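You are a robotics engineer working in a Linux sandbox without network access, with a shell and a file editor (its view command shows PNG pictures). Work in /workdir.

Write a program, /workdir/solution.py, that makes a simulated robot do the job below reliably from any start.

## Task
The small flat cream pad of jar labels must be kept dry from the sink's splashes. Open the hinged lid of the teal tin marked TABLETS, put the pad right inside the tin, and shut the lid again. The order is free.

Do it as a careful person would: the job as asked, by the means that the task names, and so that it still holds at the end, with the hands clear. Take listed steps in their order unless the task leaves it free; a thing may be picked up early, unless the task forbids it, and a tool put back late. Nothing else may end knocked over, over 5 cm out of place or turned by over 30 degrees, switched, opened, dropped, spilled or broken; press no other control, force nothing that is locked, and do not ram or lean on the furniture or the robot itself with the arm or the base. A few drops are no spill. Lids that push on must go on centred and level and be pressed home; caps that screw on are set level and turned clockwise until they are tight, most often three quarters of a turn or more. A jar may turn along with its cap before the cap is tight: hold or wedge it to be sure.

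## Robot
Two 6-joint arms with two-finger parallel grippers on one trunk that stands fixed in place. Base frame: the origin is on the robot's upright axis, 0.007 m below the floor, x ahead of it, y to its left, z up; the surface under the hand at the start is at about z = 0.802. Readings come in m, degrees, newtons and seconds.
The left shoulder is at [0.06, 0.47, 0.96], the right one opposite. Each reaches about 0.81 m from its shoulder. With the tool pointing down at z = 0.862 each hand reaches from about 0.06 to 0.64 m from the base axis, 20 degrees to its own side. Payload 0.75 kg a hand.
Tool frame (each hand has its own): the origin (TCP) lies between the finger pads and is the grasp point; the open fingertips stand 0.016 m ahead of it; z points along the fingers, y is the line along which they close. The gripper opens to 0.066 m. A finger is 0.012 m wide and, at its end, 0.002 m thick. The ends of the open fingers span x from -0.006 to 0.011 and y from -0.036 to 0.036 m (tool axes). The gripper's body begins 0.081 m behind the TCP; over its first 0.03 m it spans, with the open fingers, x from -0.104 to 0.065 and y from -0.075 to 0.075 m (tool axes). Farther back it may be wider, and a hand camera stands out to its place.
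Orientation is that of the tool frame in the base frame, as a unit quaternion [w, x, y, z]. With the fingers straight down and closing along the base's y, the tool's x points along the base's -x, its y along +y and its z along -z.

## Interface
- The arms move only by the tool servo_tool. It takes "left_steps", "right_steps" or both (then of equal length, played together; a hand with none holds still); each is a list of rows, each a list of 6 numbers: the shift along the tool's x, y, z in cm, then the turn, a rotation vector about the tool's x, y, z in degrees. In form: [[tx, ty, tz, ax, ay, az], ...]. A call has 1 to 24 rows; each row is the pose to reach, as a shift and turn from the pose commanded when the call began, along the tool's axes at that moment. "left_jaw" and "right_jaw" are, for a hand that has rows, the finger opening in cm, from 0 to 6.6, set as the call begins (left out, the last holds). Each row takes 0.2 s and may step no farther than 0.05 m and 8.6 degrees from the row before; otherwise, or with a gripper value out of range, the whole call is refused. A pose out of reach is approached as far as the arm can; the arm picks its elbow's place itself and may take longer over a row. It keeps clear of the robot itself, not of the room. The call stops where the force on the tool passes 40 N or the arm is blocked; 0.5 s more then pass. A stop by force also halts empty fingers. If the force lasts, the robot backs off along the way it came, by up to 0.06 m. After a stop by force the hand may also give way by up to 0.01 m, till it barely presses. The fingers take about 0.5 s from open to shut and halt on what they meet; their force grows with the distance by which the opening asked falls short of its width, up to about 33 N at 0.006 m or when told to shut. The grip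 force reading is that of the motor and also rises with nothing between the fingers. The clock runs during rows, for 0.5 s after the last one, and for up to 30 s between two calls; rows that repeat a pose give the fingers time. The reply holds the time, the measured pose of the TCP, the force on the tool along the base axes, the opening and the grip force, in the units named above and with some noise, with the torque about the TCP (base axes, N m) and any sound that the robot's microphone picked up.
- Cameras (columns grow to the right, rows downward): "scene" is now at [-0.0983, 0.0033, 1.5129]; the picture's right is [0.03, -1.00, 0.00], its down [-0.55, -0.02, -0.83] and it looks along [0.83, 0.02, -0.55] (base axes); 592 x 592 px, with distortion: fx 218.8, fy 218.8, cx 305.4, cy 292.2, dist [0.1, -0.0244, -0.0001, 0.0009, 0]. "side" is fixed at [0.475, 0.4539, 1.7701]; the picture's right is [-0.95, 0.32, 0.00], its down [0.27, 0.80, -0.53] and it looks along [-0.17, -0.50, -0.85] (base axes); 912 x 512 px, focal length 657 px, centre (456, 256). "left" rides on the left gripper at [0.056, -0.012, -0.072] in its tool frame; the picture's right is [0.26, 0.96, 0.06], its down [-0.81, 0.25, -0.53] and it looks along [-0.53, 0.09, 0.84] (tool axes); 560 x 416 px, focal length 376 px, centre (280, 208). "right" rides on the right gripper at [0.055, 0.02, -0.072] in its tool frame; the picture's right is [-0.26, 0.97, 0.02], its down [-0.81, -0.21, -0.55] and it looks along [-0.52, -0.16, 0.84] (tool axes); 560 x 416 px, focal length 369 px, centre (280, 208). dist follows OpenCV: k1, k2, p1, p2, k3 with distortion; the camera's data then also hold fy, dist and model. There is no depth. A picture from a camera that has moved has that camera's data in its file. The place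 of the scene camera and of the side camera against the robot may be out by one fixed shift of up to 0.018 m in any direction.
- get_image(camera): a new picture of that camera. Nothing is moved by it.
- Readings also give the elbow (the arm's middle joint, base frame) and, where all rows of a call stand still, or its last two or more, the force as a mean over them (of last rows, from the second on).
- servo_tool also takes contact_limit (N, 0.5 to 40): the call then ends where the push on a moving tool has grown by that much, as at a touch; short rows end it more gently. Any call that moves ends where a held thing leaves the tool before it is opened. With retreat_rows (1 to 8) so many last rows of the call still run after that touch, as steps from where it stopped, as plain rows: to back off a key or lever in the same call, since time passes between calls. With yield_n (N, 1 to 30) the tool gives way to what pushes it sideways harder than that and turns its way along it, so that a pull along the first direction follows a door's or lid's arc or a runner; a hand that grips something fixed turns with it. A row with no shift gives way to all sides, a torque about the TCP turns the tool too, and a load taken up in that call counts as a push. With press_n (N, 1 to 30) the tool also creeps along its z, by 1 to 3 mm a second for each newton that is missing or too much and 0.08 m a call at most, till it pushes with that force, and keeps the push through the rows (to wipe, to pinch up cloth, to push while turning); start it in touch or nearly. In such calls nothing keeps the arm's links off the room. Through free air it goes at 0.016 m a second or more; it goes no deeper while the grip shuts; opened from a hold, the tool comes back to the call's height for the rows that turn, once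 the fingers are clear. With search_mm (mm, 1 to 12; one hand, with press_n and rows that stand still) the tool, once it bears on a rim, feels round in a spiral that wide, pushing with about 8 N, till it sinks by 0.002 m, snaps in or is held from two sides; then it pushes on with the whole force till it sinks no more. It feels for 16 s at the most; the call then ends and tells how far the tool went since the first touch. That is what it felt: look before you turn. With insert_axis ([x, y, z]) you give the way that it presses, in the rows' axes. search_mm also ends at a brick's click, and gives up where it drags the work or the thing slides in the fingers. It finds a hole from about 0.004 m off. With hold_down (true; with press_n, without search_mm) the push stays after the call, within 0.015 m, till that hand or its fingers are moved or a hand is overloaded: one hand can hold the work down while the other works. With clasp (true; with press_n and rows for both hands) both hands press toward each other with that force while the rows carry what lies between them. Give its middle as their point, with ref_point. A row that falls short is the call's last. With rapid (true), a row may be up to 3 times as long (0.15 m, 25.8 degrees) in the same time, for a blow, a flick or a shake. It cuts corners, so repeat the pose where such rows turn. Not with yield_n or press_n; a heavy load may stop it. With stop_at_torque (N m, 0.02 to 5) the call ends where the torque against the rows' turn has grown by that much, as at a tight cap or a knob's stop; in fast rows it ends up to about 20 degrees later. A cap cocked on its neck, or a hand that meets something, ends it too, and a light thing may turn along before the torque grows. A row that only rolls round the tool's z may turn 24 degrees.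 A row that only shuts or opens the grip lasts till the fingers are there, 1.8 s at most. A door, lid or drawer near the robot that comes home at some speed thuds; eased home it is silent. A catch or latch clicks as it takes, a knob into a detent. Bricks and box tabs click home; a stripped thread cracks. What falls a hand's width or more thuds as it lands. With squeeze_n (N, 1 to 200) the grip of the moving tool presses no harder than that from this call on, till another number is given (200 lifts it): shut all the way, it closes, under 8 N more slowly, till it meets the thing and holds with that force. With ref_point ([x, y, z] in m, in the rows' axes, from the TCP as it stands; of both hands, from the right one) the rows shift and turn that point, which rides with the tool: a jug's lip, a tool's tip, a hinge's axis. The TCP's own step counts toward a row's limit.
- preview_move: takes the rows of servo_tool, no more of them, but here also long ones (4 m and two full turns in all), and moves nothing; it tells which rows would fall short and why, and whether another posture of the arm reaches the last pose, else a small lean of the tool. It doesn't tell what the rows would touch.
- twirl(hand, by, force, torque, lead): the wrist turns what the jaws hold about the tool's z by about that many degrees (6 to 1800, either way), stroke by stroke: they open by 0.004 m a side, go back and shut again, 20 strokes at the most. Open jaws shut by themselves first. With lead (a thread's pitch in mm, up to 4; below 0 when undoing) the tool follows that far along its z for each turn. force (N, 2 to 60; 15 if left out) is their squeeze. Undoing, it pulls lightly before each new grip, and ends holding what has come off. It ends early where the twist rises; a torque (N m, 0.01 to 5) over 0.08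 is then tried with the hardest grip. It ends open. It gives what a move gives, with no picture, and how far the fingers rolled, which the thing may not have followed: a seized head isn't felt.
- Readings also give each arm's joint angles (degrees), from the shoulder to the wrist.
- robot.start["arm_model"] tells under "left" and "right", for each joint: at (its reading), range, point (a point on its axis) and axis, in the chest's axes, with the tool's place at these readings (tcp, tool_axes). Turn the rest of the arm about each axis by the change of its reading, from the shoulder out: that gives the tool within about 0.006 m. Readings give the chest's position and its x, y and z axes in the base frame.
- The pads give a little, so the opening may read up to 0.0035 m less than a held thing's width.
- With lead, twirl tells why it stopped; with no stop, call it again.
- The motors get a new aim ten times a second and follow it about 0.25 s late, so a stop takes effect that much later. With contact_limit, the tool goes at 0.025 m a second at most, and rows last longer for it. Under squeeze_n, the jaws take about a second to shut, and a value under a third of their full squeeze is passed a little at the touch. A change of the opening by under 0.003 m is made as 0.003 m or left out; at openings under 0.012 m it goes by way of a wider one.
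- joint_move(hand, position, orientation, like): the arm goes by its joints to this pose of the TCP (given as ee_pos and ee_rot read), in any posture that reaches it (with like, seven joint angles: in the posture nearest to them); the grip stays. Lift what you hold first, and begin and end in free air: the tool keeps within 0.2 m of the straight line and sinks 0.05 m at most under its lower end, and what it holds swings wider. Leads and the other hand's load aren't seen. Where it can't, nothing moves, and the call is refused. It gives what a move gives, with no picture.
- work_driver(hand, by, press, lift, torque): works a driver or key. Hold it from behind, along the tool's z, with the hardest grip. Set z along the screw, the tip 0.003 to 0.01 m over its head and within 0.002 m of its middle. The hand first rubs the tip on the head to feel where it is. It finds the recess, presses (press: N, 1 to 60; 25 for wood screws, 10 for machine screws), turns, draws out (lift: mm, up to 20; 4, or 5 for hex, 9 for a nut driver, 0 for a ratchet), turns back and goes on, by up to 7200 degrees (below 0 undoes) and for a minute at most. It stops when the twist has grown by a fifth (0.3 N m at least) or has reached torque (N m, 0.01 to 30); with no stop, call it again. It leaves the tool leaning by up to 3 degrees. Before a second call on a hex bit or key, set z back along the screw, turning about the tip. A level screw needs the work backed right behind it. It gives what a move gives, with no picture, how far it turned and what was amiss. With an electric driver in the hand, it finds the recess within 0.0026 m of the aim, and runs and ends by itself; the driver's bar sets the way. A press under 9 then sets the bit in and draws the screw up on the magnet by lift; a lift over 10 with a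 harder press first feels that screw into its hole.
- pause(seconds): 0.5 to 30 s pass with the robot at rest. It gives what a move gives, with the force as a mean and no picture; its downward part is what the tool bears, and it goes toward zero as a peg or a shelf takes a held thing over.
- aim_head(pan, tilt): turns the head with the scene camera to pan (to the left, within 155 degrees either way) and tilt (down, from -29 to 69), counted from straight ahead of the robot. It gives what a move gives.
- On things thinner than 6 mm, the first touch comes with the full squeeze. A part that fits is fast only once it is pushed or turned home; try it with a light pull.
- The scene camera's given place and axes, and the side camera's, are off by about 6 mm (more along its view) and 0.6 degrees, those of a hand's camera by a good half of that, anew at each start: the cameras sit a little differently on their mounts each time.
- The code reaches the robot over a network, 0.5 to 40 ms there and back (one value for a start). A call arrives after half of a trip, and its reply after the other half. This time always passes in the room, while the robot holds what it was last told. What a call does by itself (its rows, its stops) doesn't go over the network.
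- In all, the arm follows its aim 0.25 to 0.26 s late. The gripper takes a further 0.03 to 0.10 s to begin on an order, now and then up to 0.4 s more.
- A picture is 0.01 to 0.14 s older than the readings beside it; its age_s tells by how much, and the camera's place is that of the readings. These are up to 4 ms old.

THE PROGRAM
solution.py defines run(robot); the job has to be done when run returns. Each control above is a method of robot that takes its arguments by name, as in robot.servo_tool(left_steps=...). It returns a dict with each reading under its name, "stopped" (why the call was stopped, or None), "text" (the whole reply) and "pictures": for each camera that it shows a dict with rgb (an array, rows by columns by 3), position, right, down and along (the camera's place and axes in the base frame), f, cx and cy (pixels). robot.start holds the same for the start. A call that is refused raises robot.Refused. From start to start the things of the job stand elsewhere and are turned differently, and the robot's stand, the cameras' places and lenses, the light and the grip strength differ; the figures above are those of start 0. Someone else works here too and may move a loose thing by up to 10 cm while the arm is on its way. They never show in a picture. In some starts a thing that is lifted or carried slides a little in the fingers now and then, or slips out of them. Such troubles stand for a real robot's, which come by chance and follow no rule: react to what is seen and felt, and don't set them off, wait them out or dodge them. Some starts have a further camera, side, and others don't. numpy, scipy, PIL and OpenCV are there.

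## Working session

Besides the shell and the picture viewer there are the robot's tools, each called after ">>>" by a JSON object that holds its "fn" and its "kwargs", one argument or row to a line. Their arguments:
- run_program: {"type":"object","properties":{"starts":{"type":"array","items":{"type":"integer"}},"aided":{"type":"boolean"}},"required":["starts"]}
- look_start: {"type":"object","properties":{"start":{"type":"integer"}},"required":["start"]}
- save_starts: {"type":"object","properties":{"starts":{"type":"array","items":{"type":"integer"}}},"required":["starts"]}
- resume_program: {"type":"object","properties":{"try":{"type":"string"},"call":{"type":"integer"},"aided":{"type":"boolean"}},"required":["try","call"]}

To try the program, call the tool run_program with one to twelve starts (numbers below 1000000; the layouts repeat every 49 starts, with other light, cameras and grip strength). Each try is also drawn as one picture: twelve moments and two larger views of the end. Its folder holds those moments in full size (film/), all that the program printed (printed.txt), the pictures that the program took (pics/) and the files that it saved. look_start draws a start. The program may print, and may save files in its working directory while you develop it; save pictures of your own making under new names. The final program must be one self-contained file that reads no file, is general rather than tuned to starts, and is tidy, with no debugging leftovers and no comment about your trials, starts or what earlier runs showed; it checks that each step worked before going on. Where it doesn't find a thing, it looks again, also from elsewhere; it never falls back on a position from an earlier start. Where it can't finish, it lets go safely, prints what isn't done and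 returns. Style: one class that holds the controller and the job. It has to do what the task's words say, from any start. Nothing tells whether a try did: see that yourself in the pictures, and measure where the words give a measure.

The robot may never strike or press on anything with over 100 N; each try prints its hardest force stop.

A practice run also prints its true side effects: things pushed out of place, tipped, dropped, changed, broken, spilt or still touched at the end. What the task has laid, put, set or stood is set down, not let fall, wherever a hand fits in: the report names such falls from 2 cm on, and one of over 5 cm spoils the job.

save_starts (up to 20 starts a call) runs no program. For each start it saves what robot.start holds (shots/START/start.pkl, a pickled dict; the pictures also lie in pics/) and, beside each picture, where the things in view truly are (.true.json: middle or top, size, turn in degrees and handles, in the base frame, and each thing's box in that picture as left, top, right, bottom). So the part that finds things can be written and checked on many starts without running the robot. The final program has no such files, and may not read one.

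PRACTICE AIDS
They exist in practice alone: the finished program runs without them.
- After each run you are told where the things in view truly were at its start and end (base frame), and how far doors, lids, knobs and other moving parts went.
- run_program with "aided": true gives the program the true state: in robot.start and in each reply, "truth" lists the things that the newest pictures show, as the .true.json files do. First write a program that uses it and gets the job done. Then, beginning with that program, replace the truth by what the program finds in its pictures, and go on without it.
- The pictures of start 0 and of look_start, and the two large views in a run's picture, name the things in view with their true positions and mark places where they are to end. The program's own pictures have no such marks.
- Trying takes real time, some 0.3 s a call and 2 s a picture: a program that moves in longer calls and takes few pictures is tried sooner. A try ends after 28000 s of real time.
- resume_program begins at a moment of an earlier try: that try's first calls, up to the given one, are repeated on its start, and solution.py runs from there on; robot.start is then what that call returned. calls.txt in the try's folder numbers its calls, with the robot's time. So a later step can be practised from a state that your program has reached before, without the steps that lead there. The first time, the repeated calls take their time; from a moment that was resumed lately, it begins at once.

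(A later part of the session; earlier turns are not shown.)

```bash
cd /workdir && cat src/c_vision.py
```

```text
    # ---------------------------------------------------------------- seeing

    @staticmethod
    def camera_frame(picture):
        frame = np.eye(4)
        frame[:3] = np.transpose([picture[key] for key in ("right", "down", "along", "position")])
        return frame

    def take(self, camera):
        """A new picture, with the state of the hand that took it."""
        view = dict(self.robot.get_image(camera=camera)["pictures"][camera], camera=camera)
        if camera in HANDS:
            view.update(joints=self.read_joints(camera), jaw=self.jaw(camera))
        return view

    def view_tool(self, view, x):
        return forward(view["camera"], view["joints"] + x[OFFSETS[view["camera"]]])

    def eye(self, view, x):
        """The true frame of the camera."""
        camera = view["camera"]
        error = shift(*x[MOUNT[camera]][:3])
        error[:3, :3] = Rotation.from_rotvec(x[MOUNT[camera]][3:]).as_matrix()
        if camera in HANDS:
            return self.view_tool(view, x) @ self.bracket[camera] @ error
        return self.camera_frame(view) @ error

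    def project(self, view, x, points):
        """The pixels of points, and their depths."""
        local = carry(np.linalg.inv(self.eye(view, x)), points)
        depth = np.maximum(local[:, 2:], 0.005)
        plane = local[:, :2] / depth
        if view.get("dist") is not None:
            k1, k2 = view["dist"][:2]
            r2 = np.minimum((plane ** 2).sum(1, keepdims=True), 3)
            plane = plane * (1 + k1 * r2 + k2 * r2 ** 2)
        focal = [view["f"], view.get("fy") or view["f"]]
        return plane * focal + [view["cx"], view["cy"]], depth[:, 0]

    def frame(self, thing, x=None):
        """The frame of a thing that stands on the counter."""
        x = self.x if x is None else x
        px, py, yaw = columns(x[..., PLACE[thing]])
        return shift(px, py, x[..., COUNTER]) @ turn(2, yaw)

    def lid_frame(self, angle, x=None):
        return self.frame("tin", x) @ shift(*HINGE) @ turn(1, -np.asarray(angle))

    def parts(self, thing, view, x):
        """The corners of each convex part of a thing."""
        if thing == "fingers":
            return [carry(self.view_tool(view, x), part) for part in fingers(view["jaw"], 2)]
        frame = self.frame(thing, x)
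        if thing == "fryer":
            return [carry(frame, COUNTER_CORNERS), carry(frame, FRYER_CORNERS)]
        if thing == "pad":
            return [carry(frame, PAD_CORNERS + self.pad_inside * TABLETS_TOP * UP)]
        lid = self.lid_frame(x[..., LID], x)
        return [carry(frame, BODY_CORNERS), carry(lid, LID_CORNERS), carry(lid, TAB_CORNERS),
                carry(frame, LABEL_CORNERS), carry(lid, ROD_CORNERS)]

    def features(self, thing, view, x):
        """The parts that show: each with its kind of likeness and the parts that may cover it."""
        if thing == "pad":
            return [(0, 0, [])]
        if thing != "tin":
            return [(0, 0, [1]), (1, 0, [0])]
        eye = (np.linalg.inv(self.frame("tin", x)) @ self.eye(view, x))[:3, 3]
        features = [(0, 0, [1, 2]), (1, 0, [0, 2]), (2, 1, [])]
        if eye[0] > TIN_DEPTH / 2 + 0.15 * np.linalg.norm(eye):
            features.append((3, 2, [1, 2]))
        if eye[0] < HINGE[0] - eye[2] * max(0.15, np.sin(x[LID] - 1)) and view["camera"] in HANDS:
            features.append((4, 1, []))
        return features

    def hidden(self, thing, view):
        """The pixels where something else stands before the thing."""
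        mask = np.zeros(view["rgb"].shape[:2], np.uint8)
        if thing == "fingers":
            return mask > 0
        covers = []
        if view["camera"] in HANDS:
            covers += [carry(self.view_tool(view, self.x), part) for part in fingers(view["jaw"])]
        covers += [carry(self.tool(hand) @ pad, 1.1 * PAD_CORNERS) for hand, pad in self.held.items()]
        if thing == "pad":
            boxes = self.tin_walls() + self.tin_lid(self.x[LID]) if self.pad_inside else self.tin()
            rays = np.linspace(self.parts("pad", view, self.x)[0], self.eye(view, self.x)[:3, 3], 200).reshape(-1, 3)
            covers += [box_corners(box) for box in boxes if not self.pad_inside or gap(rays, box).min() < 0.002]
        for corners in covers:
            pixels, depth = self.project(view, self.x, corners)
            if depth.max() > 0.01:
                cv2.fillConvexPoly(mask, cv2.convexHull(pixels.clip(-4000, 4000).astype(np.int32)), 1)
        for hand in set(HANDS) - {view["camera"]}:
            centres, radii = arm_balls(hand, self.joints(hand), self.jaw(hand))
            for pixel, depth, radius in zip(*self.project(view, self.x, centres), radii):
                if depth > radius + 0.02:
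                    cv2.circle(mask, tuple(pixel.astype(int)), int(view["f"] * (radius + 0.004) / depth), 1, -1)
        return cv2.dilate(mask, np.ones((11, 11) if view["camera"] in HANDS else (3, 3))) > 0

    def likeness(self, thing, view):
        """Images that step down by about one where a part of the thing ends; NaN where it is hidden."""
        smooth = cv2.GaussianBlur(view["rgb"].astype(np.float32), (0, 0), 0.7)
        red, green, blue = columns(smooth)
        cyan = 0.6 * green + 0.4 * blue
        teal = np.clip((cyan - red) / (cyan + red + 25), -0.04, 0.2) / 0.1
        brass = np.clip((red - blue) / (red + blue + 20), -0.1, 1) / 0.25
        cream = np.log(red + 20) / 0.6
        dark = -np.log(red + green + blue + 30) / 0.5
        likeness = np.dstack({"tin": [teal, brass, cream], "pad": [cream] * 3}.get(thing, [dark] * 3))
        likeness[self.hidden(thing, view)] = np.nan
        return likeness

    def outline(self, thing, view, x):
        """Points on the parts' outlines: weights of the corners, pixels, outward normals and kinds."""
        parts = self.parts(thing, view, x)
        pixels, depth = self.project(view, x, np.vstack(parts))
        first = np.cumsum([0] + [len(part) for part in parts])
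        hulls = [a + cv2.convexHull(pixels[a:b].astype(np.float32), returnPoints=False).ravel()
                 for a, b in zip(first, first[1:])]
        sides = [pixels[np.roll(hull, -1)] - pixels[hull] for hull in hulls]
        lengths = [np.hypot(*side.T) + 1e-9 for side in sides]
        outward = [side[:, ::-1] * [1, -1] / length[:, None] for side, length in zip(sides, lengths)]
        spacing = 4 if view["camera"] in HANDS or thing == "fryer" else 1.5
        found = []
        for part, kind, covers in self.features(thing, view, x):
            counts = np.minimum(lengths[part] / spacing + 0.4, 80).astype(int)
            side = np.repeat(np.arange(len(counts)), counts)
            along = np.concatenate([(np.arange(count) + 0.5) / count for count in counts])
            a, b = hulls[part][side], np.roll(hulls[part], -1)[side]
            points, normals = pixels[a] + along[:, None] * sides[part][side], outward[part][side]
            keep = np.minimum(depth[a], depth[b]) > 0.01
            if thing == "fingers":
                keep &= np.minimum(a % 8, b % 8) < 4
            for other in covers:
                beyond = (points + 0.5 * spacing * normals)[:, None] - pixels[hulls[other]]
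                keep &= (beyond * outward[other]).sum(-1).max(1) > 0.3 * spacing
            share = (along * depth[a] / (along * depth[a] + (1 - along) * depth[b]))[:, None]
            weights = (1 - share) * np.eye(len(pixels))[a] + share * np.eye(len(pixels))[b]
            found.append((weights[keep], points[keep], normals[keep], np.full(keep.sum(), kind)))
        return [np.concatenate(column) for column in zip(*found)]

    def slopes(self, thing, view, x, weights):
        """How the outline's pixels move with each unknown."""
        def pixels(state):
            return self.project(view, state, weights @ np.vstack(self.parts(thing, view, state)))[0]

        camera = view["camera"]
        used = np.r_[MOUNT[camera], OFFSETS.get(camera, slice(0, 0)), COUNTER, LID,
                     PLACE.get(thing, slice(0, 0))]
        slopes, points = np.zeros((len(weights), 2, UNKNOWNS)), pixels(x)
        for i in used:
            slopes[:, :, i] = (pixels(x + 1e-5 * np.eye(UNKNOWNS)[i]) - points) / 1e-5
        return slopes

    def coarse_match(self, likeness, points, normals, kinds, slopes, doubt):
        """The likely change of the unknowns that lays the outline best on the picture."""
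        values, vectors = np.linalg.eigh(doubt)
        root = vectors * np.sqrt(values.clip(0))
        _, sizes, modes = np.linalg.svd((slopes @ root).reshape(-1, UNKNOWNS), full_matrices=False)
        basis = root @ modes[:7].T
        motion = np.float32(slopes @ basis).reshape(-1, basis.shape[1])
        blur = np.clip(sizes[0] / np.sqrt(len(points)) / 4, 0.8, 9)
        best = np.zeros((1, basis.shape[1]), np.float32)
        for spread in (1.4, 0.6, 0.35, 0.2, 0.1):
            smooth = cv2.GaussianBlur(likeness, (0, 0), blur / 2)
            trials = best[self.random.integers(len(best), size=1000)]
            trials[20:] += spread * self.random.normal(size=trials[20:].shape)
            moved = points + (trials @ motion.T).reshape(len(trials), -1, 2)
            steps = sample(smooth, moved - blur * normals) - sample(smooth, moved + blur * normals)
            steps = np.nan_to_num(steps[:, np.arange(len(points)), kinds]).clip(-1, 1)
            best = trials[np.argsort(0.002 * (trials ** 2).sum(1) - steps.mean(1))[:6]]
            blur = max(0.8, 0.7 * blur)
        return basis @ best[0]

    @staticmethod
    def edges(colour, likeness, points, normals, kinds, reach):
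        """The way along each normal to the thing's edge, and how clear that edge is."""
        way, rows = np.arange(-reach - 3, reach + 3.1, 0.5), np.arange(len(points))
        across = normals[:, None, None, ::-1] * [1, -1] * np.array([[-1], [0], [1]])
        grid = points[:, None, None] + way[:, None, None] * normals[:, None, None] + across
        colours, likes = sample(colour, grid).mean(2), sample(likeness, grid).mean(2)[rows, :, kinds]
        contrast = np.nan_to_num(np.linalg.norm(colours[:, 8:-4] - colours[:, 4:-8], axis=-1))
        score = contrast * np.nan_to_num(likes[:, :-12] - likes[:, 12:]).clip(0, 1)
        peak = score[:, 1:-1].argmax(1) + 1
        a, b, c = (contrast[rows, peak + k] for k in (-1, 0, 1))
        fraction = np.clip(0.5 * (a - c) / np.minimum(a - 2 * b + c, -1e-6), -1, 1)
        strength = score[rows, peak]
        return way[6:-6][peak] + 0.5 * fraction, np.minimum(strength / 20, 1) * (strength > 3)

    def match(self, thing, view, prior, doubt):
        """Fit the thing's outline to a picture: the share that fits, the estimate and its doubt."""
        likeness, colour = self.likeness(thing, view), view["rgb"].astype(np.float32)
        if thing in ("fingers", "tin"):
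            colour = 16 * np.sqrt(colour + (4 if thing == "fingers" else 20))
        x, information = prior.copy(), np.linalg.inv(doubt)
        for reach in (0, 8, 5, 3, 3) if view["camera"] in HANDS else (0, 2, 2, 1.5):
            outline = self.outline(thing, view, x)
            seen = np.isfinite(sample(likeness, outline[1])[:, 0]) if len(outline[1]) else np.zeros(0)
            if seen.sum() < 16:
                return 0.0, prior, doubt
            weights, points, normals, kinds = (column[seen] for column in outline)
            slopes = self.slopes(thing, view, x, weights)
            if not reach:
                few = slice(None, None, len(points) // 100 + 1)
                x += self.coarse_match(likeness, points[few], normals[few], kinds[few], slopes[few], doubt)
                continue
            gaps, clarity = self.edges(colour, likeness, points, normals, kinds, reach)
            slope = np.einsum("na,nak->nk", normals, slopes)
            scale, change = max(0.75, reach / 3), np.zeros(UNKNOWNS)
            for _ in range(5):
                miss = (gaps - slope @ change) / scale
                weight = (0.02 if thing == "fryer" else 0.15) * clarity / (1 + miss ** 2) / scale ** 2
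                total = information + slope.T @ (weight[:, None] * slope)
                change = np.linalg.solve(total, slope.T @ (weight * gaps) - information @ (x - prior))
            x += change
        self.dbg[x.tobytes()] = (thing, view, x, points, points + gaps[:, None] * normals, miss, clarity)  # DEV
        return np.mean((np.abs(miss) < 1.6) * np.minimum(3 * clarity, 1)), x, np.linalg.inv(total)

    def observe(self, thing, view, needed, guesses=None):
        """Take over the best fit of a thing if enough of its outline is there; gives that share, or 0."""
        fits = [self.match(thing, view, x, self.P) for x in guesses or [self.x]]
        while not guesses and len(fits) < 3 and fits[-1][0] < 0.85:
            fits.append(self.match(thing, view, self.x, self.P))
        share, x, doubt = max(fits, key=lambda fit: fit[0])
        self.note('observe', thing, view["camera"], share, x, [round(float(f[0]), 2) for f in fits])  # DEV
        if share < needed:
            return 0
        self.x, self.P = x, doubt
        return share

    def search(self, thing, view, frame, low, high, lid=(0, 0)):
        """The unknowns with the thing where its hull fits best, within bounds (x, y, yaw) in a frame."""
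        size = {"fryer": 0.02, "tin": 0.007, "pad": 0.005}[thing] * view["f"]
        blur = max(1.2, size / np.linalg.norm((self.eye(view, self.x) - frame)[:3, 3]))
        likeness = cv2.GaussianBlur(self.likeness(thing, view)[..., 0], (0, 0), blur / 2)
        directions = turn(2, np.arange(24) * np.pi / 12)[:, :2, 0]

        def unknowns(p):
            x, place = np.tile(self.x, (len(p), 1)), frame @ shift(p[:, 0], p[:, 1]) @ turn(2, p[:, 2])
            x[:, PLACE[thing]] = np.c_[place[:, :2, 3], np.arctan2(place[:, 1, 0], place[:, 0, 0])]
            if thing == "tin":
                x[:, LID] = p[:, 3]
            return x

        def rate(p):
            corners = np.concatenate(self.parts(thing, view, unknowns(p))[:2], 1)
            pixels = self.project(view, self.x, corners.reshape(-1, 3))[0].reshape(len(p), -1, 2)
            hull = np.take_along_axis(pixels, (pixels @ directions.T).argmax(1)[..., None], 1)
            sides = np.roll(hull, -1, 1) - hull
            lengths = np.linalg.norm(sides, axis=-1, keepdims=True) + 1e-6
            points = hull[:, :, None] + sides[:, :, None] * np.linspace(0.1, 0.9, 5)[:, None]
            out = blur * (sides[..., ::-1] * [1, -1] / lengths)[:, :, None]
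            steps = sum(np.nan_to_num(sample(likeness, points - k * out) - sample(likeness, points + k * out))
                        .clip(-2, 2) for k in (1, 3))
            return (steps * lengths).mean(2).sum(1) / lengths.sum((1, 2))

        return unknowns(self.best(rate, [*low, lid[0]], [*high, lid[1]], 3000)[1][None])[0]

    def forget(self, index, spread):
        """Drop what is known of some unknowns beyond the given spread."""
        index = np.r_[index]
        self.P[index] = self.P[:, index] = 0
        self.P[index, index] = np.square(spread)

    def loosen(self, index, spread):
        """Allow for a change of some unknowns."""
        index = np.r_[index]
        self.P[index, index] += np.square(spread)

    def suppose(self, thing, frame):
        """Take a thing to be at about this frame."""
        self.x[PLACE[thing]] = placing(frame)
        self.loosen(PLACE[thing], [0.004, 0.004, 3 * DEG])

    def guesses(self, thing, view):
        """Search a picture for a thing anew: the tin with its lid down or up and its front either way."""
        counter = self.frame("fryer")
        self.forget(PLACE[thing], [0.012, 0.012, 0.08])
        if thing == "fryer":
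            return [self.search(thing, view, shift(z=self.x[COUNTER]), (0.4, -0.3, -1), (0.9, 0.5, 1))] * 2
        if thing == "pad" and self.pad_inside:
            return [self.search(thing, view, self.frame("tin"), (-0.03, -0.05, 0), (0.03, 0.05, np.pi))]
        if thing == "pad":
            return [self.search(thing, view, counter, (-0.27, -0.23, 0), (-0.03, 0.2, np.pi))]
        self.forget(LID, 0.15)
        guesses = [self.search(thing, view, counter, (-0.28, -0.24, -np.pi), (-0.05, 0.2, np.pi), lid)
                   for lid in ((0, 0.35), (0.35, 1.75))]
        turned = guesses[0].copy()
        turned[PLACE[thing]] += [0, 0, np.pi]
        return [*guesses, turned]

    def locate(self, thing, view):
        """Find a thing where it was or, if that fits clearly better, elsewhere. False if it isn't found."""
        needed = {"fryer": 0.4, "tin": 0.5, "pad": 0.6}[thing]
        share = thing in self.seen and self.observe(thing, view, needed)
        if share < 0.8:
            kept = self.x.copy(), self.P.copy()
            if self.observe(thing, view, max(needed, share + 0.12), self.guesses(thing, view)):
                self.seen.add(thing)
                return True
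            self.x, self.P = kept
        return share > 0

    def look(self, hand, thing):
        """Refine the estimates by a close picture, if that can show enough of the thing."""
        view = self.take(hand)
        points = self.outline(thing, view, self.x)[1]
        shown = len(points) and np.isfinite(sample(self.likeness(thing, view), points)[:, 0]).sum()
        if shown > 60 and not self.observe(thing, view, 0.45) and thing == "pad":
            raise Trouble(f"the {thing} isn't where it was seen")

    def inspect(self, hand, thing, near=None):
        """Look at all of a thing with a hand's camera; near are the joint angles of a move planned for it."""
        for _ in range(3):
            self.travel(hand, self.viewpoint(hand, thing, self.joints(hand) if near is None else near), 0.035)
            before = self.frame(thing)
            if not self.locate(thing, self.take(hand)):
                break
            moved, turned = distance(before, self.frame(thing))
            if moved < 0.015 and (turned < 8 * DEG or near is None):
                return
            if near is not None:
                break
        raise Trouble(f"the {thing} isn't where it was seen")
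```

```bash
cd /workdir && cat src/d_plan.py src/g_job.py tools/dev.py
```

```text
    # ---------------------------------------------------------------- planning

    def room(self):
        """The counter, the sink, the space left to the tap, the fryer, its two handles and the trunk."""
        return [block(self.frame("fryer"), *bounds) for bounds in ROOM] + [block(np.eye(4), *TRUNK)]

    def loose_pad(self):
        """The pad while it lies on the counter."""
        lying = not (self.held or self.pad_inside)
        return [block(self.frame("pad"), PAD_CORNERS.min(0), PAD_CORNERS.max(0))] * lying

    def tin_body(self):
        return [block(self.frame("tin"), BODY_CORNERS.min(0), BODY_CORNERS.max(0))]

    def tin_walls(self):
        x, y = TIN_DEPTH / 2, TIN_WIDTH / 2
        return [block(self.frame("tin") @ turn(2, angle), low, (x, y, TIN_HEIGHT))
                for angle in (0, np.pi) for low in ((x - TIN_WALL, -y, 0), (-x, y - TIN_WALL, 0))]

    def tin_lid(self, angle):
        """The lid and its tab at an angle."""
        return [block(self.lid_frame(angle), part.min(0), part.max(0)) for part in (LID_CORNERS, TAB_CORNERS)]

    def tin(self):
        return self.tin_body() + self.tin_lid(self.x[LID])

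    def space(self, hand, q, jaw, boxes, other=None):
        """How far an arm keeps from the room, the given boxes and the other arm."""
        balls = arm_balls(hand, q, jaw, self.held.get(hand))
        others = arm_balls(OTHER[hand], home(OTHER[hand]) if other is None else other, JAW_OPEN)
        return np.minimum(clearance(balls, self.room() + boxes), apart(balls, others) - 0.015)

    def margin(self, hand, q, jaw, boxes, other=None, wanted=0.01):
        """What the worst of some poses (trials by poses) lacks of the wanted space or of the joints' range."""
        margin = 0.1 * ease(q).min(1) - 0.1 * (np.abs(np.diff(q, axis=1)) > np.pi / 2).any((1, 2))
        usable = margin > 0
        lack = (self.space(hand, q[usable], jaw, boxes, other) - wanted).clip(None, 0)
        margin[usable] = np.minimum(margin[usable] - 0.008, 0) + lack.min(1) + 0.2 * lack.mean(1)
        margin[~usable] -= 0.06
        return margin

    @staticmethod
    def comfort(q):
        """A small bonus for a bent elbow and wrist, where the arm is stiffer and feels better."""
        return 0.005 * (np.minimum(q[..., 2] - 75 * DEG, 0) + 2 * np.minimum(q[..., 4] - 30 * DEG, 0)).min(1)

    def best(self, rate, low, high, count=1500, enough=np.inf):
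        """The best rating in a range of parameters, and those parameters, by differential evolution."""
        trials = self.random.uniform(low, high, (count, len(low)))
        scores, rounds = rate(trials), 7 * len(low)
        for size in np.linspace(count / 30 + 20, 20, rounds).astype(int):
            order = np.argsort(-scores)[:size]
            trials, scores = trials[order], scores[order]
            if scores[0] > enough or scores[0] - scores[-1] < 1e-4:
                break
            leader, a, b = (trials[self.random.integers(top, size=size)] for top in (size // 6, size, size))
            step = self.random.uniform(0.4, 0.9, (size, 1)) * (leader - trials + a - b)
            children = (trials + step * (self.random.random(step.shape) < 0.85)).clip(low, high)
            rated = rate(children)
            trials, scores = np.where((rated > scores)[:, None], children, trials), np.maximum(rated, scores)
        return scores.max(), trials[scores.argmax()]

    def choose(self, plan, task):
        """The hand that has the better plan for a task, and that plan; a hand that is out already is preferred."""
        plans = {hand: plan(hand) for hand in HANDS}
        hand = max(HANDS, key=lambda hand: plans[hand][0] - 0.0015 * self.parked(hand))
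        self.note(task, hand, [round(1e3 * float(p[0])) for p in plans.values()], plans[hand][1:])  # DEV
        if plans[hand][0] < -0.025:
            raise Trouble(f"no hand can {task}")
        return hand, *plans[hand][1:]

    def parked(self, hand):
        return np.abs(self.joints(hand) - home(hand)).max() < 8 * DEG

    def park(self, hand):
        if not self.parked(hand):
            self.travel(hand, home(hand), 0.035)

    def route(self, hand, start, goal, wanted):
        """A short joint path that keeps clear of everything, by the wanted space where its ends allow it."""
        def space(q):
            return self.space(hand, q, self.jaw(hand), self.tin() + self.loose_pad(), self.joints(OTHER[hand]))

        def paths(p):
            path = start + (goal - start) * np.c_[0 * p[:, 0], p[:, :2], 0 * p[:, 0] + 1][..., None]
            path[:, 1:3, :3] += p[:, 2:].reshape(-1, 2, 3)
            path[:, 1:3] = path[:, 1:3].clip(JOINT_LOW, JOINT_HIGH)
            return path

        def poses(path):
            return np.concatenate([np.linspace(path[:, i], path[:, i + 1], count, False, axis=1)
                                   for i, count in enumerate((7, 14, 7))], 1)

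        def rate(p):
            q = poses(paths(p))
            tips = forward(hand, q)[..., :3, 3]
            way = np.linalg.norm(tips[:, :, None] - forward(hand, ends)[:, :3, 3], axis=-1)
            lack = (space(q) - np.minimum((at_ends + 0.2 * way).min(-1), wanted)).clip(None, 0)
            detour = np.linalg.norm(np.diff(tips, axis=1), axis=-1).sum(1) - way[:, 0, 1]
            return lack.min(1) + lack.mean(1) - 0.02 * detour

        ends = np.array([start, goal])
        at_ends, p = space(ends), np.r_[0.25, 0.75, np.zeros(6)]
        if rate(p[None])[0] < -0.003:
            p = self.best(rate, [0, 0.7] + [-0.4] * 6, [0.3, 1] + [0.4] * 6, 120, -0.003)[1]
        path = paths(p[None])
        if space(poses(path)).min() < min(0.004, at_ends.min() - 0.003):
            raise Trouble(f"the {hand} arm found no free way")
        return path[0, 1:]

    def travel(self, hand, goal, wanted=0.025):
        """Take an arm through free air to joint angles."""
        for _ in range(3):
            self.check_grip(hand)
            path = self.route(hand, self.joints(hand), goal, wanted)
            if self.drive({hand: path}, 0.02 if hand in self.held else 0.035):
                return
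        raise Trouble(f"the {hand} arm was stopped on its way")

    def viewpoint(self, hand, thing, near):
        """Joint angles near the given ones at which the hand's camera sees all of a thing."""
        corners = np.vstack(self.parts(thing, None, self.x)[:2])
        middle = (corners.min(0) + corners.max(0)) / 2
        reach = 0.16 + np.linalg.norm(corners - middle, axis=1).max()
        screens = self.room()[3:] + self.tin_walls() + self.tin_lid(self.x[LID])

        def joints(p):
            eyes = shift(*middle) @ pointing(*p.T[:3]) @ shift(z=-reach * p[:, 3]) @ turn(0, -10 * DEG)
            return inverse(hand, eyes @ np.linalg.inv(self.bracket[hand]))[:, None], eyes[:, None, :3, 3]

        def rate(p):
            q, eyes = joints(p)
            score = self.margin(hand, q, JAW_OPEN, self.tin(), self.joints(OTHER[hand]), 0.05)
            if thing == "pad":
                rays = np.linspace(corners[4:], eyes, 30, axis=2)
                score -= 0.05 * (clearance((rays, 0.003), screens) < 0).mean(1)
            return score - 0.004 * np.linalg.norm(q[:, 0] - near, axis=1) - 0.01 * p[:, 3]

        steep = (0, 0.7) if thing == "pad" else (0.4, 1.05)
        p = self.best(rate, [-np.pi, steep[0], -np.pi, 1], [np.pi, steep[1], np.pi, 1.6], 600)[1]
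        return joints(p[None])[0][0, 0].clip(JOINT_LOW, JOINT_HIGH)

    # ---------------------------------------------------------------- the job

    def prepare(self):
        """Learn how the hands' cameras sit from the fingers in their pictures, and clear the head's view."""
        for hand in HANDS:
            picture = self.robot.start["pictures"][hand]
            self.observe("fingers", dict(picture, camera=hand, joints=self.read_joints(hand), jaw=self.jaw(hand)), 0.4)
            self.line(hand, forward(hand, home(hand)), 0.035)

    def survey(self):
        """Find the things with the head's camera, then look at them more closely."""
        things = ["fryer", "tin"] + ["pad"] * (not self.pad_inside)
        for pan, tilt in ((5, 45), (25, 35), (-15, 55)):
            self.robot.aim_head(pan=pan, tilt=tilt)
            view = self.take("scene")
            while things and self.locate(things[0], view):
                things.pop(0)
            if not things:
                break
        if "fryer" not in self.seen:
            raise Trouble("the counter wasn't found")
        self.seek("tin")
        if not self.pad_inside or self.x[LID] > 60 * DEG:
            self.seek("pad")

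    def seek(self, thing):
        """Look for a thing with the hands' cameras: where it was seen last, in the tin, all over the counter."""
        places = [(self.frame(thing), self.pad_inside)] * (thing in self.seen)
        places += [(self.frame("tin"), True)] * (thing == "pad" and bool(self.x[LID] > 60 * DEG))
        places += [(self.frame("fryer") @ shift(-0.15, y), False) for y in (0.12, -0.02, -0.16)]
        for place, inside in places:
            if thing == "pad":
                self.pad_inside = inside
            self.suppose(thing, place)
            hand = "left" if place[1, 3] > -0.04 else "right"
            self.park(OTHER[hand])
            with suppress(Trouble):
                return self.inspect(hand, thing)
        raise Trouble(f"the {thing} wasn't found")

    def unlatch(self):
        """Get the lid out of its catch. If the light tin tips instead, wedge it against the sink's rim for that."""
        if self.x[LID] < LID_AJAR and not self.stiff:
            self.stiff = True
            self.release_catch(10, 28)
        if self.x[LID] < LID_AJAR:
            self.tin_place = np.linalg.inv(self.frame("fryer")) @ self.frame("tin")
            self.move_tin(shift(*RIM_SPOT) @ turn(2, -np.pi / 2), 0.015)
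            self.repeat(lambda: self.release_catch(22, 14), lambda: self.x[LID] > LID_AJAR, "the catch holds", 1)
            self.move_tin(self.tin_place, 0.02)

    def carry_on(self):
        """Do what is left of the job, going by where the pad and the lid are."""
        if not self.pad_inside:
            self.unlatch()
            self.relay()
            self.repeat(lambda: self.swing(self.widest()), lambda: self.x[LID] > self.widest() - 8 * DEG,
                        "the lid doesn't stay open")
            self.transfer()
        self.repeat(lambda: self.swing(4 * DEG), lambda: self.x[LID] < 15 * DEG, "the lid doesn't come down")
        self.repeat(self.press_home, lambda: self.shut, "the lid doesn't go home")

    @staticmethod
    def repeat(step, worked, complaint, tries=3):
        for _ in range(tries):
            if not worked():
                step()
        if not worked():
            raise Trouble(complaint)

    def back_off(self):
        """Put down what is held, and take both hands away."""
        for hand in HANDS:
            with suppress(Trouble, self.robot.Refused):
                if hand in self.held:
                    self.lay(hand, lambda: self.frame("pad"))
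            with suppress(Trouble, self.robot.Refused):
                if not self.parked(hand):
                    self.held.pop(hand, None)
                    self.grip(hand, JAW_OPEN, squeeze_n=200)
                    self.park(hand)

    def work(self):
        self.prepare()
        for _ in range(3):
            try:
                self.survey()
                self.carry_on()
            except (Trouble, self.robot.Refused) as trouble:
                print(f"Trouble: {trouble}.")
                self.note('TROUBLE', trouble)  # DEV
            self.back_off()
            if self.shut:
                return
        print("Not done:", "the lid isn't shut." if self.pad_inside else "the pad isn't in the tin.")


import pickle, time
np.set_printoptions(precision=4, suppress=True, linewidth=170)
class Rec:
    def __init__(s, robot):
        s.r = robot; s.start = robot.start; s.log = [robot.start]; s.Refused = robot.Refused; s.truth = {}; s.see(robot.start)
    def see(s, r):
        for t in (r.get('truth') or []):
            if isinstance(t, dict): s.truth[t['name']] = t
    def __getattr__(s, name):
        def f(**k):
            r = getattr(s.r, name)(**k); s.see(r); s.log.append(dict(r, _call=(name, k)))
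            if r.get('stopped'): open('fits.txt', 'a').write(f"{len(s.log) - 1} STOP {r['stopped'][:70]} {r['left_force']} {r['right_force']}\n")
            for l in r.get('text', '').split('\n'):
                if 'sound' in l.lower() or 'heard' in l.lower(): open('fits.txt', 'a').write(f"{len(s.log) - 1} {l}\n")
            return r
        return f
    def tin(s):
        t = s.truth['tablets tin']; l = s.truth['tablets tin lid']
        return np.array([*t['centre'][:2], np.radians(t['yaw'] - 90), np.radians(l['now']), t['foot_top_z'][0]])
    def pad(s):
        t = s.truth['pad of jar labels']; return np.array([*t['centre'][:2], np.radians(t['yaw'])])
def draw(job, d):
    thing, view, x, points, found, miss, clarity = d
    im = (255 * (view['rgb'][:, :, ::-1] / 255.) ** .7).astype('u1').copy(); k = 1; o = np.zeros(2)
    if view['camera'] == 'scene':
        k = 1 if thing == 'fryer' else 4; o = points.mean(0) - np.array([280, 208]) / k
        im = cv2.warpAffine(im, np.array([[k, 0, -k * o[0]], [0, k, -k * o[1]]]), (560, 416), flags=cv2.INTER_CUBIC)
    for X in job.parts(thing, view, x)[:3]:
        cv2.polylines(im, [cv2.convexHull(((job.project(view, x, X)[0].clip(-4000, 4000) - o) * k * 16).astype('i4'))], True, (0, 0, 255), 1, cv2.LINE_AA, 4)
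    for q, m, c in zip((found - o) * k, miss, clarity):
        if c > 0: cv2.circle(im, tuple(q.round().astype(int)), 1, (0, 255, 0) if abs(m) < 1.6 else (255, 0, 255), -1)
    return im
def note(job, what, *a):
    n = len(job.robot.log) - 1
    if what == 'observe':
        thing, cam, share, x, shares = a; d = job.dbg.get(x.tobytes()); job.dbg = {}
        s = f'{n} {thing}/{cam} {shares}'
        if thing == 'fingers': s += ' mount %s' % np.round(x[MOUNT[cam]][:3] * 1000, 1)
        else:
            s += ' at %.3f %.3f %.0f z0 %.3f lid %.1f' % (*x[PLACE[thing]][:2], x[PLACE[thing]][2] / DEG, x[COUNTER], x[LID] / DEG)
            if cam in HANDS and d:
                rel = lambda x: (np.linalg.inv(job.frame(thing, x)) @ job.view_tool(d[1], x))[:3, 3]
                s += ' rel %s' % np.round((rel(x) - rel(job.x)) * 1000)
        job.last = s; job.im = d and draw(job, d)
        if not hasattr(job, 'offline'):
            open('fits.txt', 'a').write(s + '\n')
            if d: cv2.imwrite(f'fit_{n:03d}_{thing}_{cam}.jpg', job.im)
    elif not hasattr(job, 'offline'): open('fits.txt', 'a').write(' '.join(map(str, (n, what, *a))) + '\n')
LabelsIntoTin.note = note
def probe(job, tag, goals):
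    rec = job.robot; F = job.frame('tin')[:3, :3].T; I = lambda v: ','.join('%.0f' % a for a in v); s = ''
    for h, T in goals.items(): s += f" {h[0]} {I(F @ (job.tool(h) - T)[:3, 3] * 1000)} F {I(F @ job.reading[h + '_force'])} w {job.jaw(h) * 1000:.1f}"
    if rec.truth:
        rec.see(rec.r.get_image(camera='scene')); rec.log.append(dict(_call=('probe', 0))); t = rec.truth['tablets tin']
        s += f" | tin {t['centre']} {t['yaw']} {t.get('tilt', '')} lid {rec.truth['tablets tin lid']['now']}"
    job.note(tag, s)
LabelsIntoTin.probe = probe
def run(robot):
    rec = Rec(robot); t0 = time.time(); c0 = time.process_time()
    try: LabelsIntoTin(rec).work()
    finally:
        pickle.dump(rec.log, open('log.pkl', 'wb')); open('fits.txt', 'a').write('%d calls %.0f s cpu %.0f\n' % (len(rec.log), time.time() - t0, time.process_time() - c0))
```

```bash
cd /workdir && cat src/e_lid.py
```

```text
    # ---------------------------------------------------------------- moving the tin

    def pinching(self, p):
        """Tools, in the tin's frame, that take the tab by its sides."""
        flip, sweep, lean = columns(p)
        tab = shift(*HINGE) @ turn(1, -self.x[LID]) @ shift(TAB_END - 0.0025, 0, 0.003)
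        return (tab @ turn(0, lean) @ turn(1, -sweep) @ shift(0.008 * np.maximum(sweep, 0))
                @ pointing(0, 0, np.pi * (flip > 0)) @ shift(*[0, 0, 0.007] - FINGER[0].mean(0) * [1, 0, 1]))

    def way(self, goal):
        """Frames of the tin on its way to a goal, by the spot where it has room to turn."""
        counter = self.frame("fryer")
        (x0, y0, first), (x1, y1, last) = (placing(np.linalg.inv(counter) @ end) for end in (self.frame("tin"), goal))
        last = first + (last - first + np.pi) % (2 * np.pi) - np.pi
        x, y = TURNING_SPOT if abs(last - first) > 10 * DEG else (x0, y0)
        stops = np.array([(x0, y0, first), (x, y0, first), (x, y, first), (x, y, last), (x, y1, last), (x1, y1, last)])
        done = np.r_[0, np.linalg.norm(np.diff(stops, axis=0) * [1, 1, 0.1], axis=1).cumsum()]
        x, y, yaw = (np.interp(np.linspace(0, done[-1], int(done[-1] / 0.015) + 3), done, c) for c in stops.T)
        return counter @ shift(x, y) @ turn(2, yaw)

    def plan_drag(self, hand, goal):
        """A pinch, and the share of the way that the hand can go with it."""
        p = np.array([(flip, sweep, lean) for flip in (-1, 1) for sweep in np.linspace(-1.2, 0.9, 15)
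                      for lean in np.linspace(-0.24, 0.24, 5)])
        tools = self.way(goal) @ self.pinching(p)[:, None]
        q = inverse(hand, np.stack([tools[:, :-1], tools[:, 1:], tools[:, 1:] @ shift(z=-0.03)], 2)).reshape(-1, 3, 6)
        margins = self.margin(hand, q, JAW_TAB, []) + self.comfort(q)
        shares = np.linspace(0, 1, tools.shape[1])[1:]
        scores = (np.minimum.accumulate(margins.reshape(len(p), -1), 1) - 0.03 * p[:, 2:] ** 2
                  + 0.015 * (shares - 1) - 0.003 * (shares < 1))
        pinch, stop = np.unravel_index(scores.argmax(), scores.shape)
        return scores.max() + 0.015, p[pinch], shares[stop]

    def drag(self, goal):
        """Slide the tin by its tab towards a goal, as far as one pinch goes."""
        def tool(back):
            return self.frame("tin") @ self.pinching(p) @ shift(z=-back)

        hand, p, share = self.choose(lambda hand: self.plan_drag(hand, goal), "move the tin")
        self.park(OTHER[hand])
        self.inspect(hand, "tin", inverse(hand, tool(0)))
        self.grip(hand, JAW_TAB, 1)
        self.travel(hand, inverse(hand, tool(0.03)))
        self.look(hand, "tin")
        self.settle(hand, tool(0.005), 0.0015)
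        self.line(hand, tool(0), 0.004, free=False)
        self.grip(hand, 0, 6, squeeze_n=SQUEEZE)
        self.probe('pinched', {hand: tool(0)})  # DEV
        if abs(self.jaw(hand) - TAB_WIDTH) < 0.005:
            way = self.way(goal)
            tools = shift(z=0.002) @ way[1:1 + round(share * (len(way) - 1))] @ self.pinching(p)
            self.drive({hand: inverse(hand, tools)}, 0.012, free=False)
            self.probe('dragged', {hand: tools[-1]})  # DEV
            self.suppose("tin", self.tool(hand) @ np.linalg.inv(self.pinching(p)))
        self.grip(hand, JAW_TAB, squeeze_n=200)
        self.withdraw(hand, tool(0.03))
        self.touched_tin(self.x[LID])
        self.inspect(hand, "tin")
        self.grip(hand, JAW_OPEN, 1)

    def move_tin(self, goal, tolerance):
        def there():
            moved, turned = distance(self.frame("tin"), self.frame("fryer") @ goal)
            return moved < tolerance and turned < 10 * DEG

        self.repeat(lambda: self.drag(self.frame("fryer") @ goal), there, "the tin can't be moved", 5)

    # ---------------------------------------------------------------- the catch

    @staticmethod
    def lever(p):
        """Tools with the lower fingertip's foremost corner at the origin, and how far they rise under the tab."""
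        flip, heading, slope, roll, across = columns(p)
        flip = np.copysign(1, flip)
        tool = pointing(np.pi + heading, np.pi / 2 - slope, flip * np.pi / 2 + roll)
        pad = carry(tool, mirrored(FINGER_PAD + [0, JAW_OPEN / 2, 0], -flip))
        corner = lowest(pad, 0)
        x, y, z = columns(pad - corner[..., None, :])
        covered = (x < TAB_OVERHANG - 0.003) & (np.abs(y + across[..., None]) < TAB_WIDTH / 2)
        return shift(y=across) @ shift(*columns(-corner)) @ tool, np.where(covered, z, -0.01).max(-1)

    def prying(self, p):
        """Tools whose lower finger lies under the tab, with its tip just off the front wall."""
        tool, rise = self.lever(p)
        return self.frame("tin") @ shift(TIN_DEPTH / 2 + 0.003, 0, HINGE[2] + 0.001 - rise) @ tool

    def plan_pry(self, hand):
        def rate(p):
            tool = self.prying(p)
            low = shift(z=-0.006) @ tool
            q = inverse(hand, np.stack([self.beside(low, 0.035, 0), low, shift(z=0.025) @ tool], 1))
            rubbing = clearance(arm_balls(hand, q[:, 1], JAW_OPEN), self.tin_body())
            return (self.margin(hand, q, JAW_OPEN, self.loose_pad()) + self.comfort(q)
                    + 3 * np.minimum(rubbing - 0.002, 0) + 0.03 * (np.abs(tool[:, 2, 1]) - 1)
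                    - 0.2 * np.abs(p[:, 4]) - 0.001 * p[:, 1] ** 2)

        return self.best(rate, [-1, -1.25, 0, -0.5, -0.01], [1, 1.25, 0.7, 0.5, 0.01], 800)

    def holding(self, p):
        """Tools with one fingertip on the lid by the hinge and the other finger behind the tin."""
        across, heading, tilt, roll, jaw = columns(p)
        tool = pointing(heading, tilt, roll)
        ahead = np.copysign(1, tool[..., 0, 1] + tool[..., 2, 1])
        finger = carry(shift(y=jaw / 2), FINGER_BALLS[:, :3])
        front, rear = (carry(tool, mirrored(finger, side)) for side in (ahead, -ahead))
        foot, hook = lowest(front), lowest(rear)
        edge = np.where(rear[..., 2] < foot[..., 2:] + 0.001, rear[..., 0], -0.1).max(-1)
        corner = np.stack([edge, (foot + hook)[..., 1] / 2, foot[..., 2]], -1)
        return (self.lid_frame(0) @ shift(0.001, across, LID_THICKNESS) @ shift(*columns(-corner)) @ tool,
                foot - corner, hook - corner)

    def plan_hold(self, hand, other):
        def rate(p):
            tool, foot, hook = self.holding(p)
            q = inverse(hand, np.stack([tool, self.beside(tool, -0.014, 0.004), self.beside(tool, -0.014, 0.035)], 1))
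            fit = (np.abs(foot[:, 0] - 0.011) + np.abs(hook[:, 2] + 0.011)
                   + 0.3 * np.abs(hook[:, 0]) + 0.1 * np.abs(hook[:, 1]))
            return (self.margin(hand, q, 0.03, self.loose_pad(), other) + 2 * self.comfort(q)
                    - 0.1 * np.abs(p[:, 0]) - fit)

        return self.best(rate, [-0.035, -2.4, 0, -np.pi, 0.012], [0.035, 2.4, 1.2, np.pi, 0.04])

    def beside(self, tool, ahead, up):
        """Tools shifted towards the tin's front and upward."""
        return shift(*self.frame("tin")[:3, :3] @ [ahead, 0, up]) @ tool

    def plan_release(self, hand):
        score, pry = self.plan_pry(hand)
        if score < -0.03:
            return score, pry, None
        holding, hold = self.plan_hold(OTHER[hand], inverse(hand, self.prying(pry)))
        return score + holding, pry, hold

    def release_catch(self, push, press):
        """Lift the tab with one finger, while the other hand pushes the tin's hinge ahead and presses it down."""
        def prying(ahead, up):
            return self.beside(self.prying(pry), ahead, up)

        def holding(ahead, up):
            return self.beside(self.holding(hold)[0], ahead, up)

        hand, pry, hold = self.choose(self.plan_release, "release the catch")
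        holder = OTHER[hand]
        self.park(hand)
        self.inspect(holder, "tin", inverse(holder, holding(0, 0)))
        self.travel(holder, inverse(holder, holding(-0.014, 0.035)))
        self.inspect(hand, "tin", inverse(hand, prying(0, 0)))
        self.travel(hand, inverse(hand, prying(0.035, -0.006)))
        self.look(hand, "tin")
        self.look(holder, "tin")
        self.grip(holder, hold[4])
        self.settle(holder, holding(-0.012, 0.004))
        self.line(holder, holding(0.001, 0.002), 0.005)
        self.line(holder, holding(0.002, -0.003), 0.005, free=False)
        force = push * self.frame("tin")[:3, 0] - press * UP
        for effort in (0.4, 0.7, 1, 1):
            q = self.joints(holder)
            self.drive({holder: [q + deflection(q, 0.012 * UP, effort * force)]}, 0.006, free=False, steady=holder)
            self.probe(('hold', effort), {holder: holding(0, 0)})  # DEV
        self.suppose("tin", shift(*(self.tool(holder) - holding(0, 0))[:3, 3]) @ self.frame("tin"))
        self.look(hand, "tin")
        self.settle(hand, prying(0.001, -0.006))
        for up in (0.012, 0.02, 0.028, 0.036):
            done = self.line(hand, prying(0, up), 0.004, free=False)
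            self.probe(('lift', up), {hand: prying(0, 0), holder: holding(0, 0)})  # DEV
            if not done or self.tool(hand)[2, 3] > prying(0, 0.009)[2, 3]:
                break
        self.withdraw(hand, prying(0, 0.018))
        self.withdraw(hand, prying(0.002, -0.005))
        self.withdraw(hand, prying(0.035, -0.004))
        self.drive({holder: [self.joints(holder)]}, 0.01, free=False, steady=holder)
        self.withdraw(holder, holding(-0.014, 0.035))
        self.touched_tin(5 * DEG)
        self.grip(holder, JAW_OPEN)
        self.park(holder)
        self.inspect(hand, "tin")

    def withdraw(self, hand, goal):
        """Move the tool off what it touches, also if that sets off a stop."""
        if not any(self.line(hand, goal) for _ in range(3)):
            raise Trouble(f"the {hand} arm is held up")

    def touched_tin(self, angle):
        """Allow for the tin having shifted, with its lid now at about this angle."""
        self.x[LID] = angle
        self.forget(LID, 8 * DEG)
        self.suppose("tin", self.frame("tin"))

    # ---------------------------------------------------------------- the lid

    def widest(self):
        """How far to open the lid: past upright as far as the fryer lets it."""
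        angles = np.linspace(90 * DEG, LID_OPEN, 9)
        points = carry(self.lid_frame(angles), grid((40, 65, 90, 113), range(-75, 76, 15), (5,), 0)[:, :3])
        return angles[clearance((points, 0), self.room()) > 0].max(initial=angles[0])

    def swinging(self, p, first, last):
        """Tools on the way in, at the lid as one finger swings it, and on the way out; and the lid's angles."""
        share = np.linspace(0, 1, 10)
        angle, sense = first + share * (last - first), np.sign(last - first)
        flip, reach, across, slack = columns(p[:, None, :4])
        flip = np.copysign(1, flip)
        deeper = np.clip((angle - first - 8 * DEG) / (18 * DEG), 0, 1) if sense > 0 else 1
        tip = (shift(reach + deeper * (reach.clip(0, 0.098) - reach),
                     across + deeper * (across.clip(-0.06, 0.06) - across))
               @ turn(1, angle) @ pointing(*columns(p[:, None, 4:7] + share[:, None] * p[:, None, 7:]))
               @ shift(*-FINGER[0].mean(0) * [1, 0, 1]))
        finger = carry(tip, mirrored(FINGER_BALLS[:, :3], flip))
        rise = np.where(under_lid(finger) > -0.002, sense * finger[..., 2], 0).max(-1)
        face = 0 if sense > 0 else LID_THICKNESS
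        tools = shift(z=face - sense * rise) @ tip @ shift(y=-flip * JAW_OPEN / 2)
        inside, away = shift(z=-sense * slack) @ tools[:, :1], shift(z=-sense * 0.015) @ tools[:, -1:]
        way_in = shift(*columns(-inside[..., :2, 2] * np.array([[0.035], [0.012]]))) @ inside
        angle = np.r_[[first] * 3, angle, last]
        return self.lid_frame(angle) @ np.concatenate([way_in, inside, tools, away], 1), angle

    def plan_swing(self, hand, first, last):
        def rate(p):
            tools, angle = self.swinging(p, first, last)
            q = inverse(hand, tools)
            angle[3:-1] += np.sign(last - first) * 6 * DEG
            boxes = self.tin_body() + self.tin_lid(angle) + self.loose_pad()
            wanted = np.r_[0.01, [0.004] * 3, [0.008] * 10]
            return (self.margin(hand, q, JAW_OPEN, boxes, wanted=wanted) + 0.5 * self.comfort(q)
                    + 2 * np.minimum(under_lid(p[:, 1:3]) - 0.008, 0)
                    + 0.05 * np.minimum(p[:, 1] - 0.098, 0) - 0.0005 * np.abs(p[:, 7:]).sum(1))

        return self.best(rate, [-1, 0.06, -0.07, 0.003, -np.pi, 0, -np.pi, -0.7, -0.7, -0.7],
                         [1, 0.12, 0.07, 0.02, np.pi, 1.6, np.pi, 0.7, 0.7, 0.7], 2500)

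    def swing(self, last):
        """Swing the lid to an angle with one finger."""
        def tools():
            return self.swinging(p[None], self.x[LID], last)[0][0]

        hand, p = self.choose(lambda hand: self.plan_swing(hand, self.x[LID], last), "swing the lid")
        self.park(OTHER[hand])
        self.inspect(hand, "tin", inverse(hand, tools()[0]))
        self.travel(hand, inverse(hand, tools()[0]))
        self.look(hand, "tin")
        self.settle(hand, tools()[1], 0.0015)
        self.drive({hand: inverse(hand, tools()[2:-2])}, 0.01, free=False)
        self.line(hand, tools()[-2], 0.004, free=False)
        self.probe('swung', {hand: tools()[-2]})  # DEV
        self.withdraw(hand, tools()[-1])
        self.touched_tin(last)
        self.inspect(hand, "tin")

    def pressing(self, p, angle=0.0):
        """Tools whose shut fingertips stand on the lid."""
        reach, across, heading, tilt, roll = columns(p)
        return (self.lid_frame(angle) @ shift(reach, across, LID_THICKNESS) @ turn(1, angle)
                @ standing(pointing(heading, tilt, roll)))

    def plan_press(self, hand):
        def rate(p):
            q = inverse(hand, shift(z=np.array([0, 0.04])) @ self.pressing(p)[:, None])
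            return (self.margin(hand, q, 0, self.loose_pad()) + 2 * self.comfort(q)
                    + 0.1 * (p[:, 0] - 0.098) - 0.03 * np.abs(p[:, 1]) - 0.003 * p[:, 3] ** 2)

        return self.best(rate, [0.06, -0.06, -np.pi, 0, -np.pi], [0.098, 0.06, np.pi, 1.1, np.pi], 800)

    def press_home(self):
        """Press the lid down into its catch."""
        hand, p = self.choose(self.plan_press, "press the lid")
        self.park(OTHER[hand])
        if self.parked(hand):
            self.inspect(hand, "tin", inverse(hand, self.pressing(p)))
        self.travel(hand, inverse(hand, shift(z=0.04) @ self.pressing(p, self.x[LID])))
        self.look(hand, "tin")
        self.grip(hand, 0)
        self.settle(hand, shift(z=0.008) @ self.pressing(p, self.x[LID]), 0.002)
        q = inverse(hand, self.pressing(p))
        for force in range(5, 31, 5):
            done = self.drive({hand: [q + deflection(q, FINGERTIP * UP, -force * UP)]}, 0.004, free=False)
            clicked = "click" in self.reading["text"]
            self.probe(force, {hand: self.pressing(p)})  # DEV
            if clicked or not done:
                break
        self.withdraw(hand, shift(z=0.04) @ self.pressing(p))
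        self.grip(hand, JAW_OPEN)
        self.touched_tin(DEG)
        self.inspect(hand, "tin")
        self.shut = self.x[LID] < (1.5 if clicked else 0.8) * DEG
```

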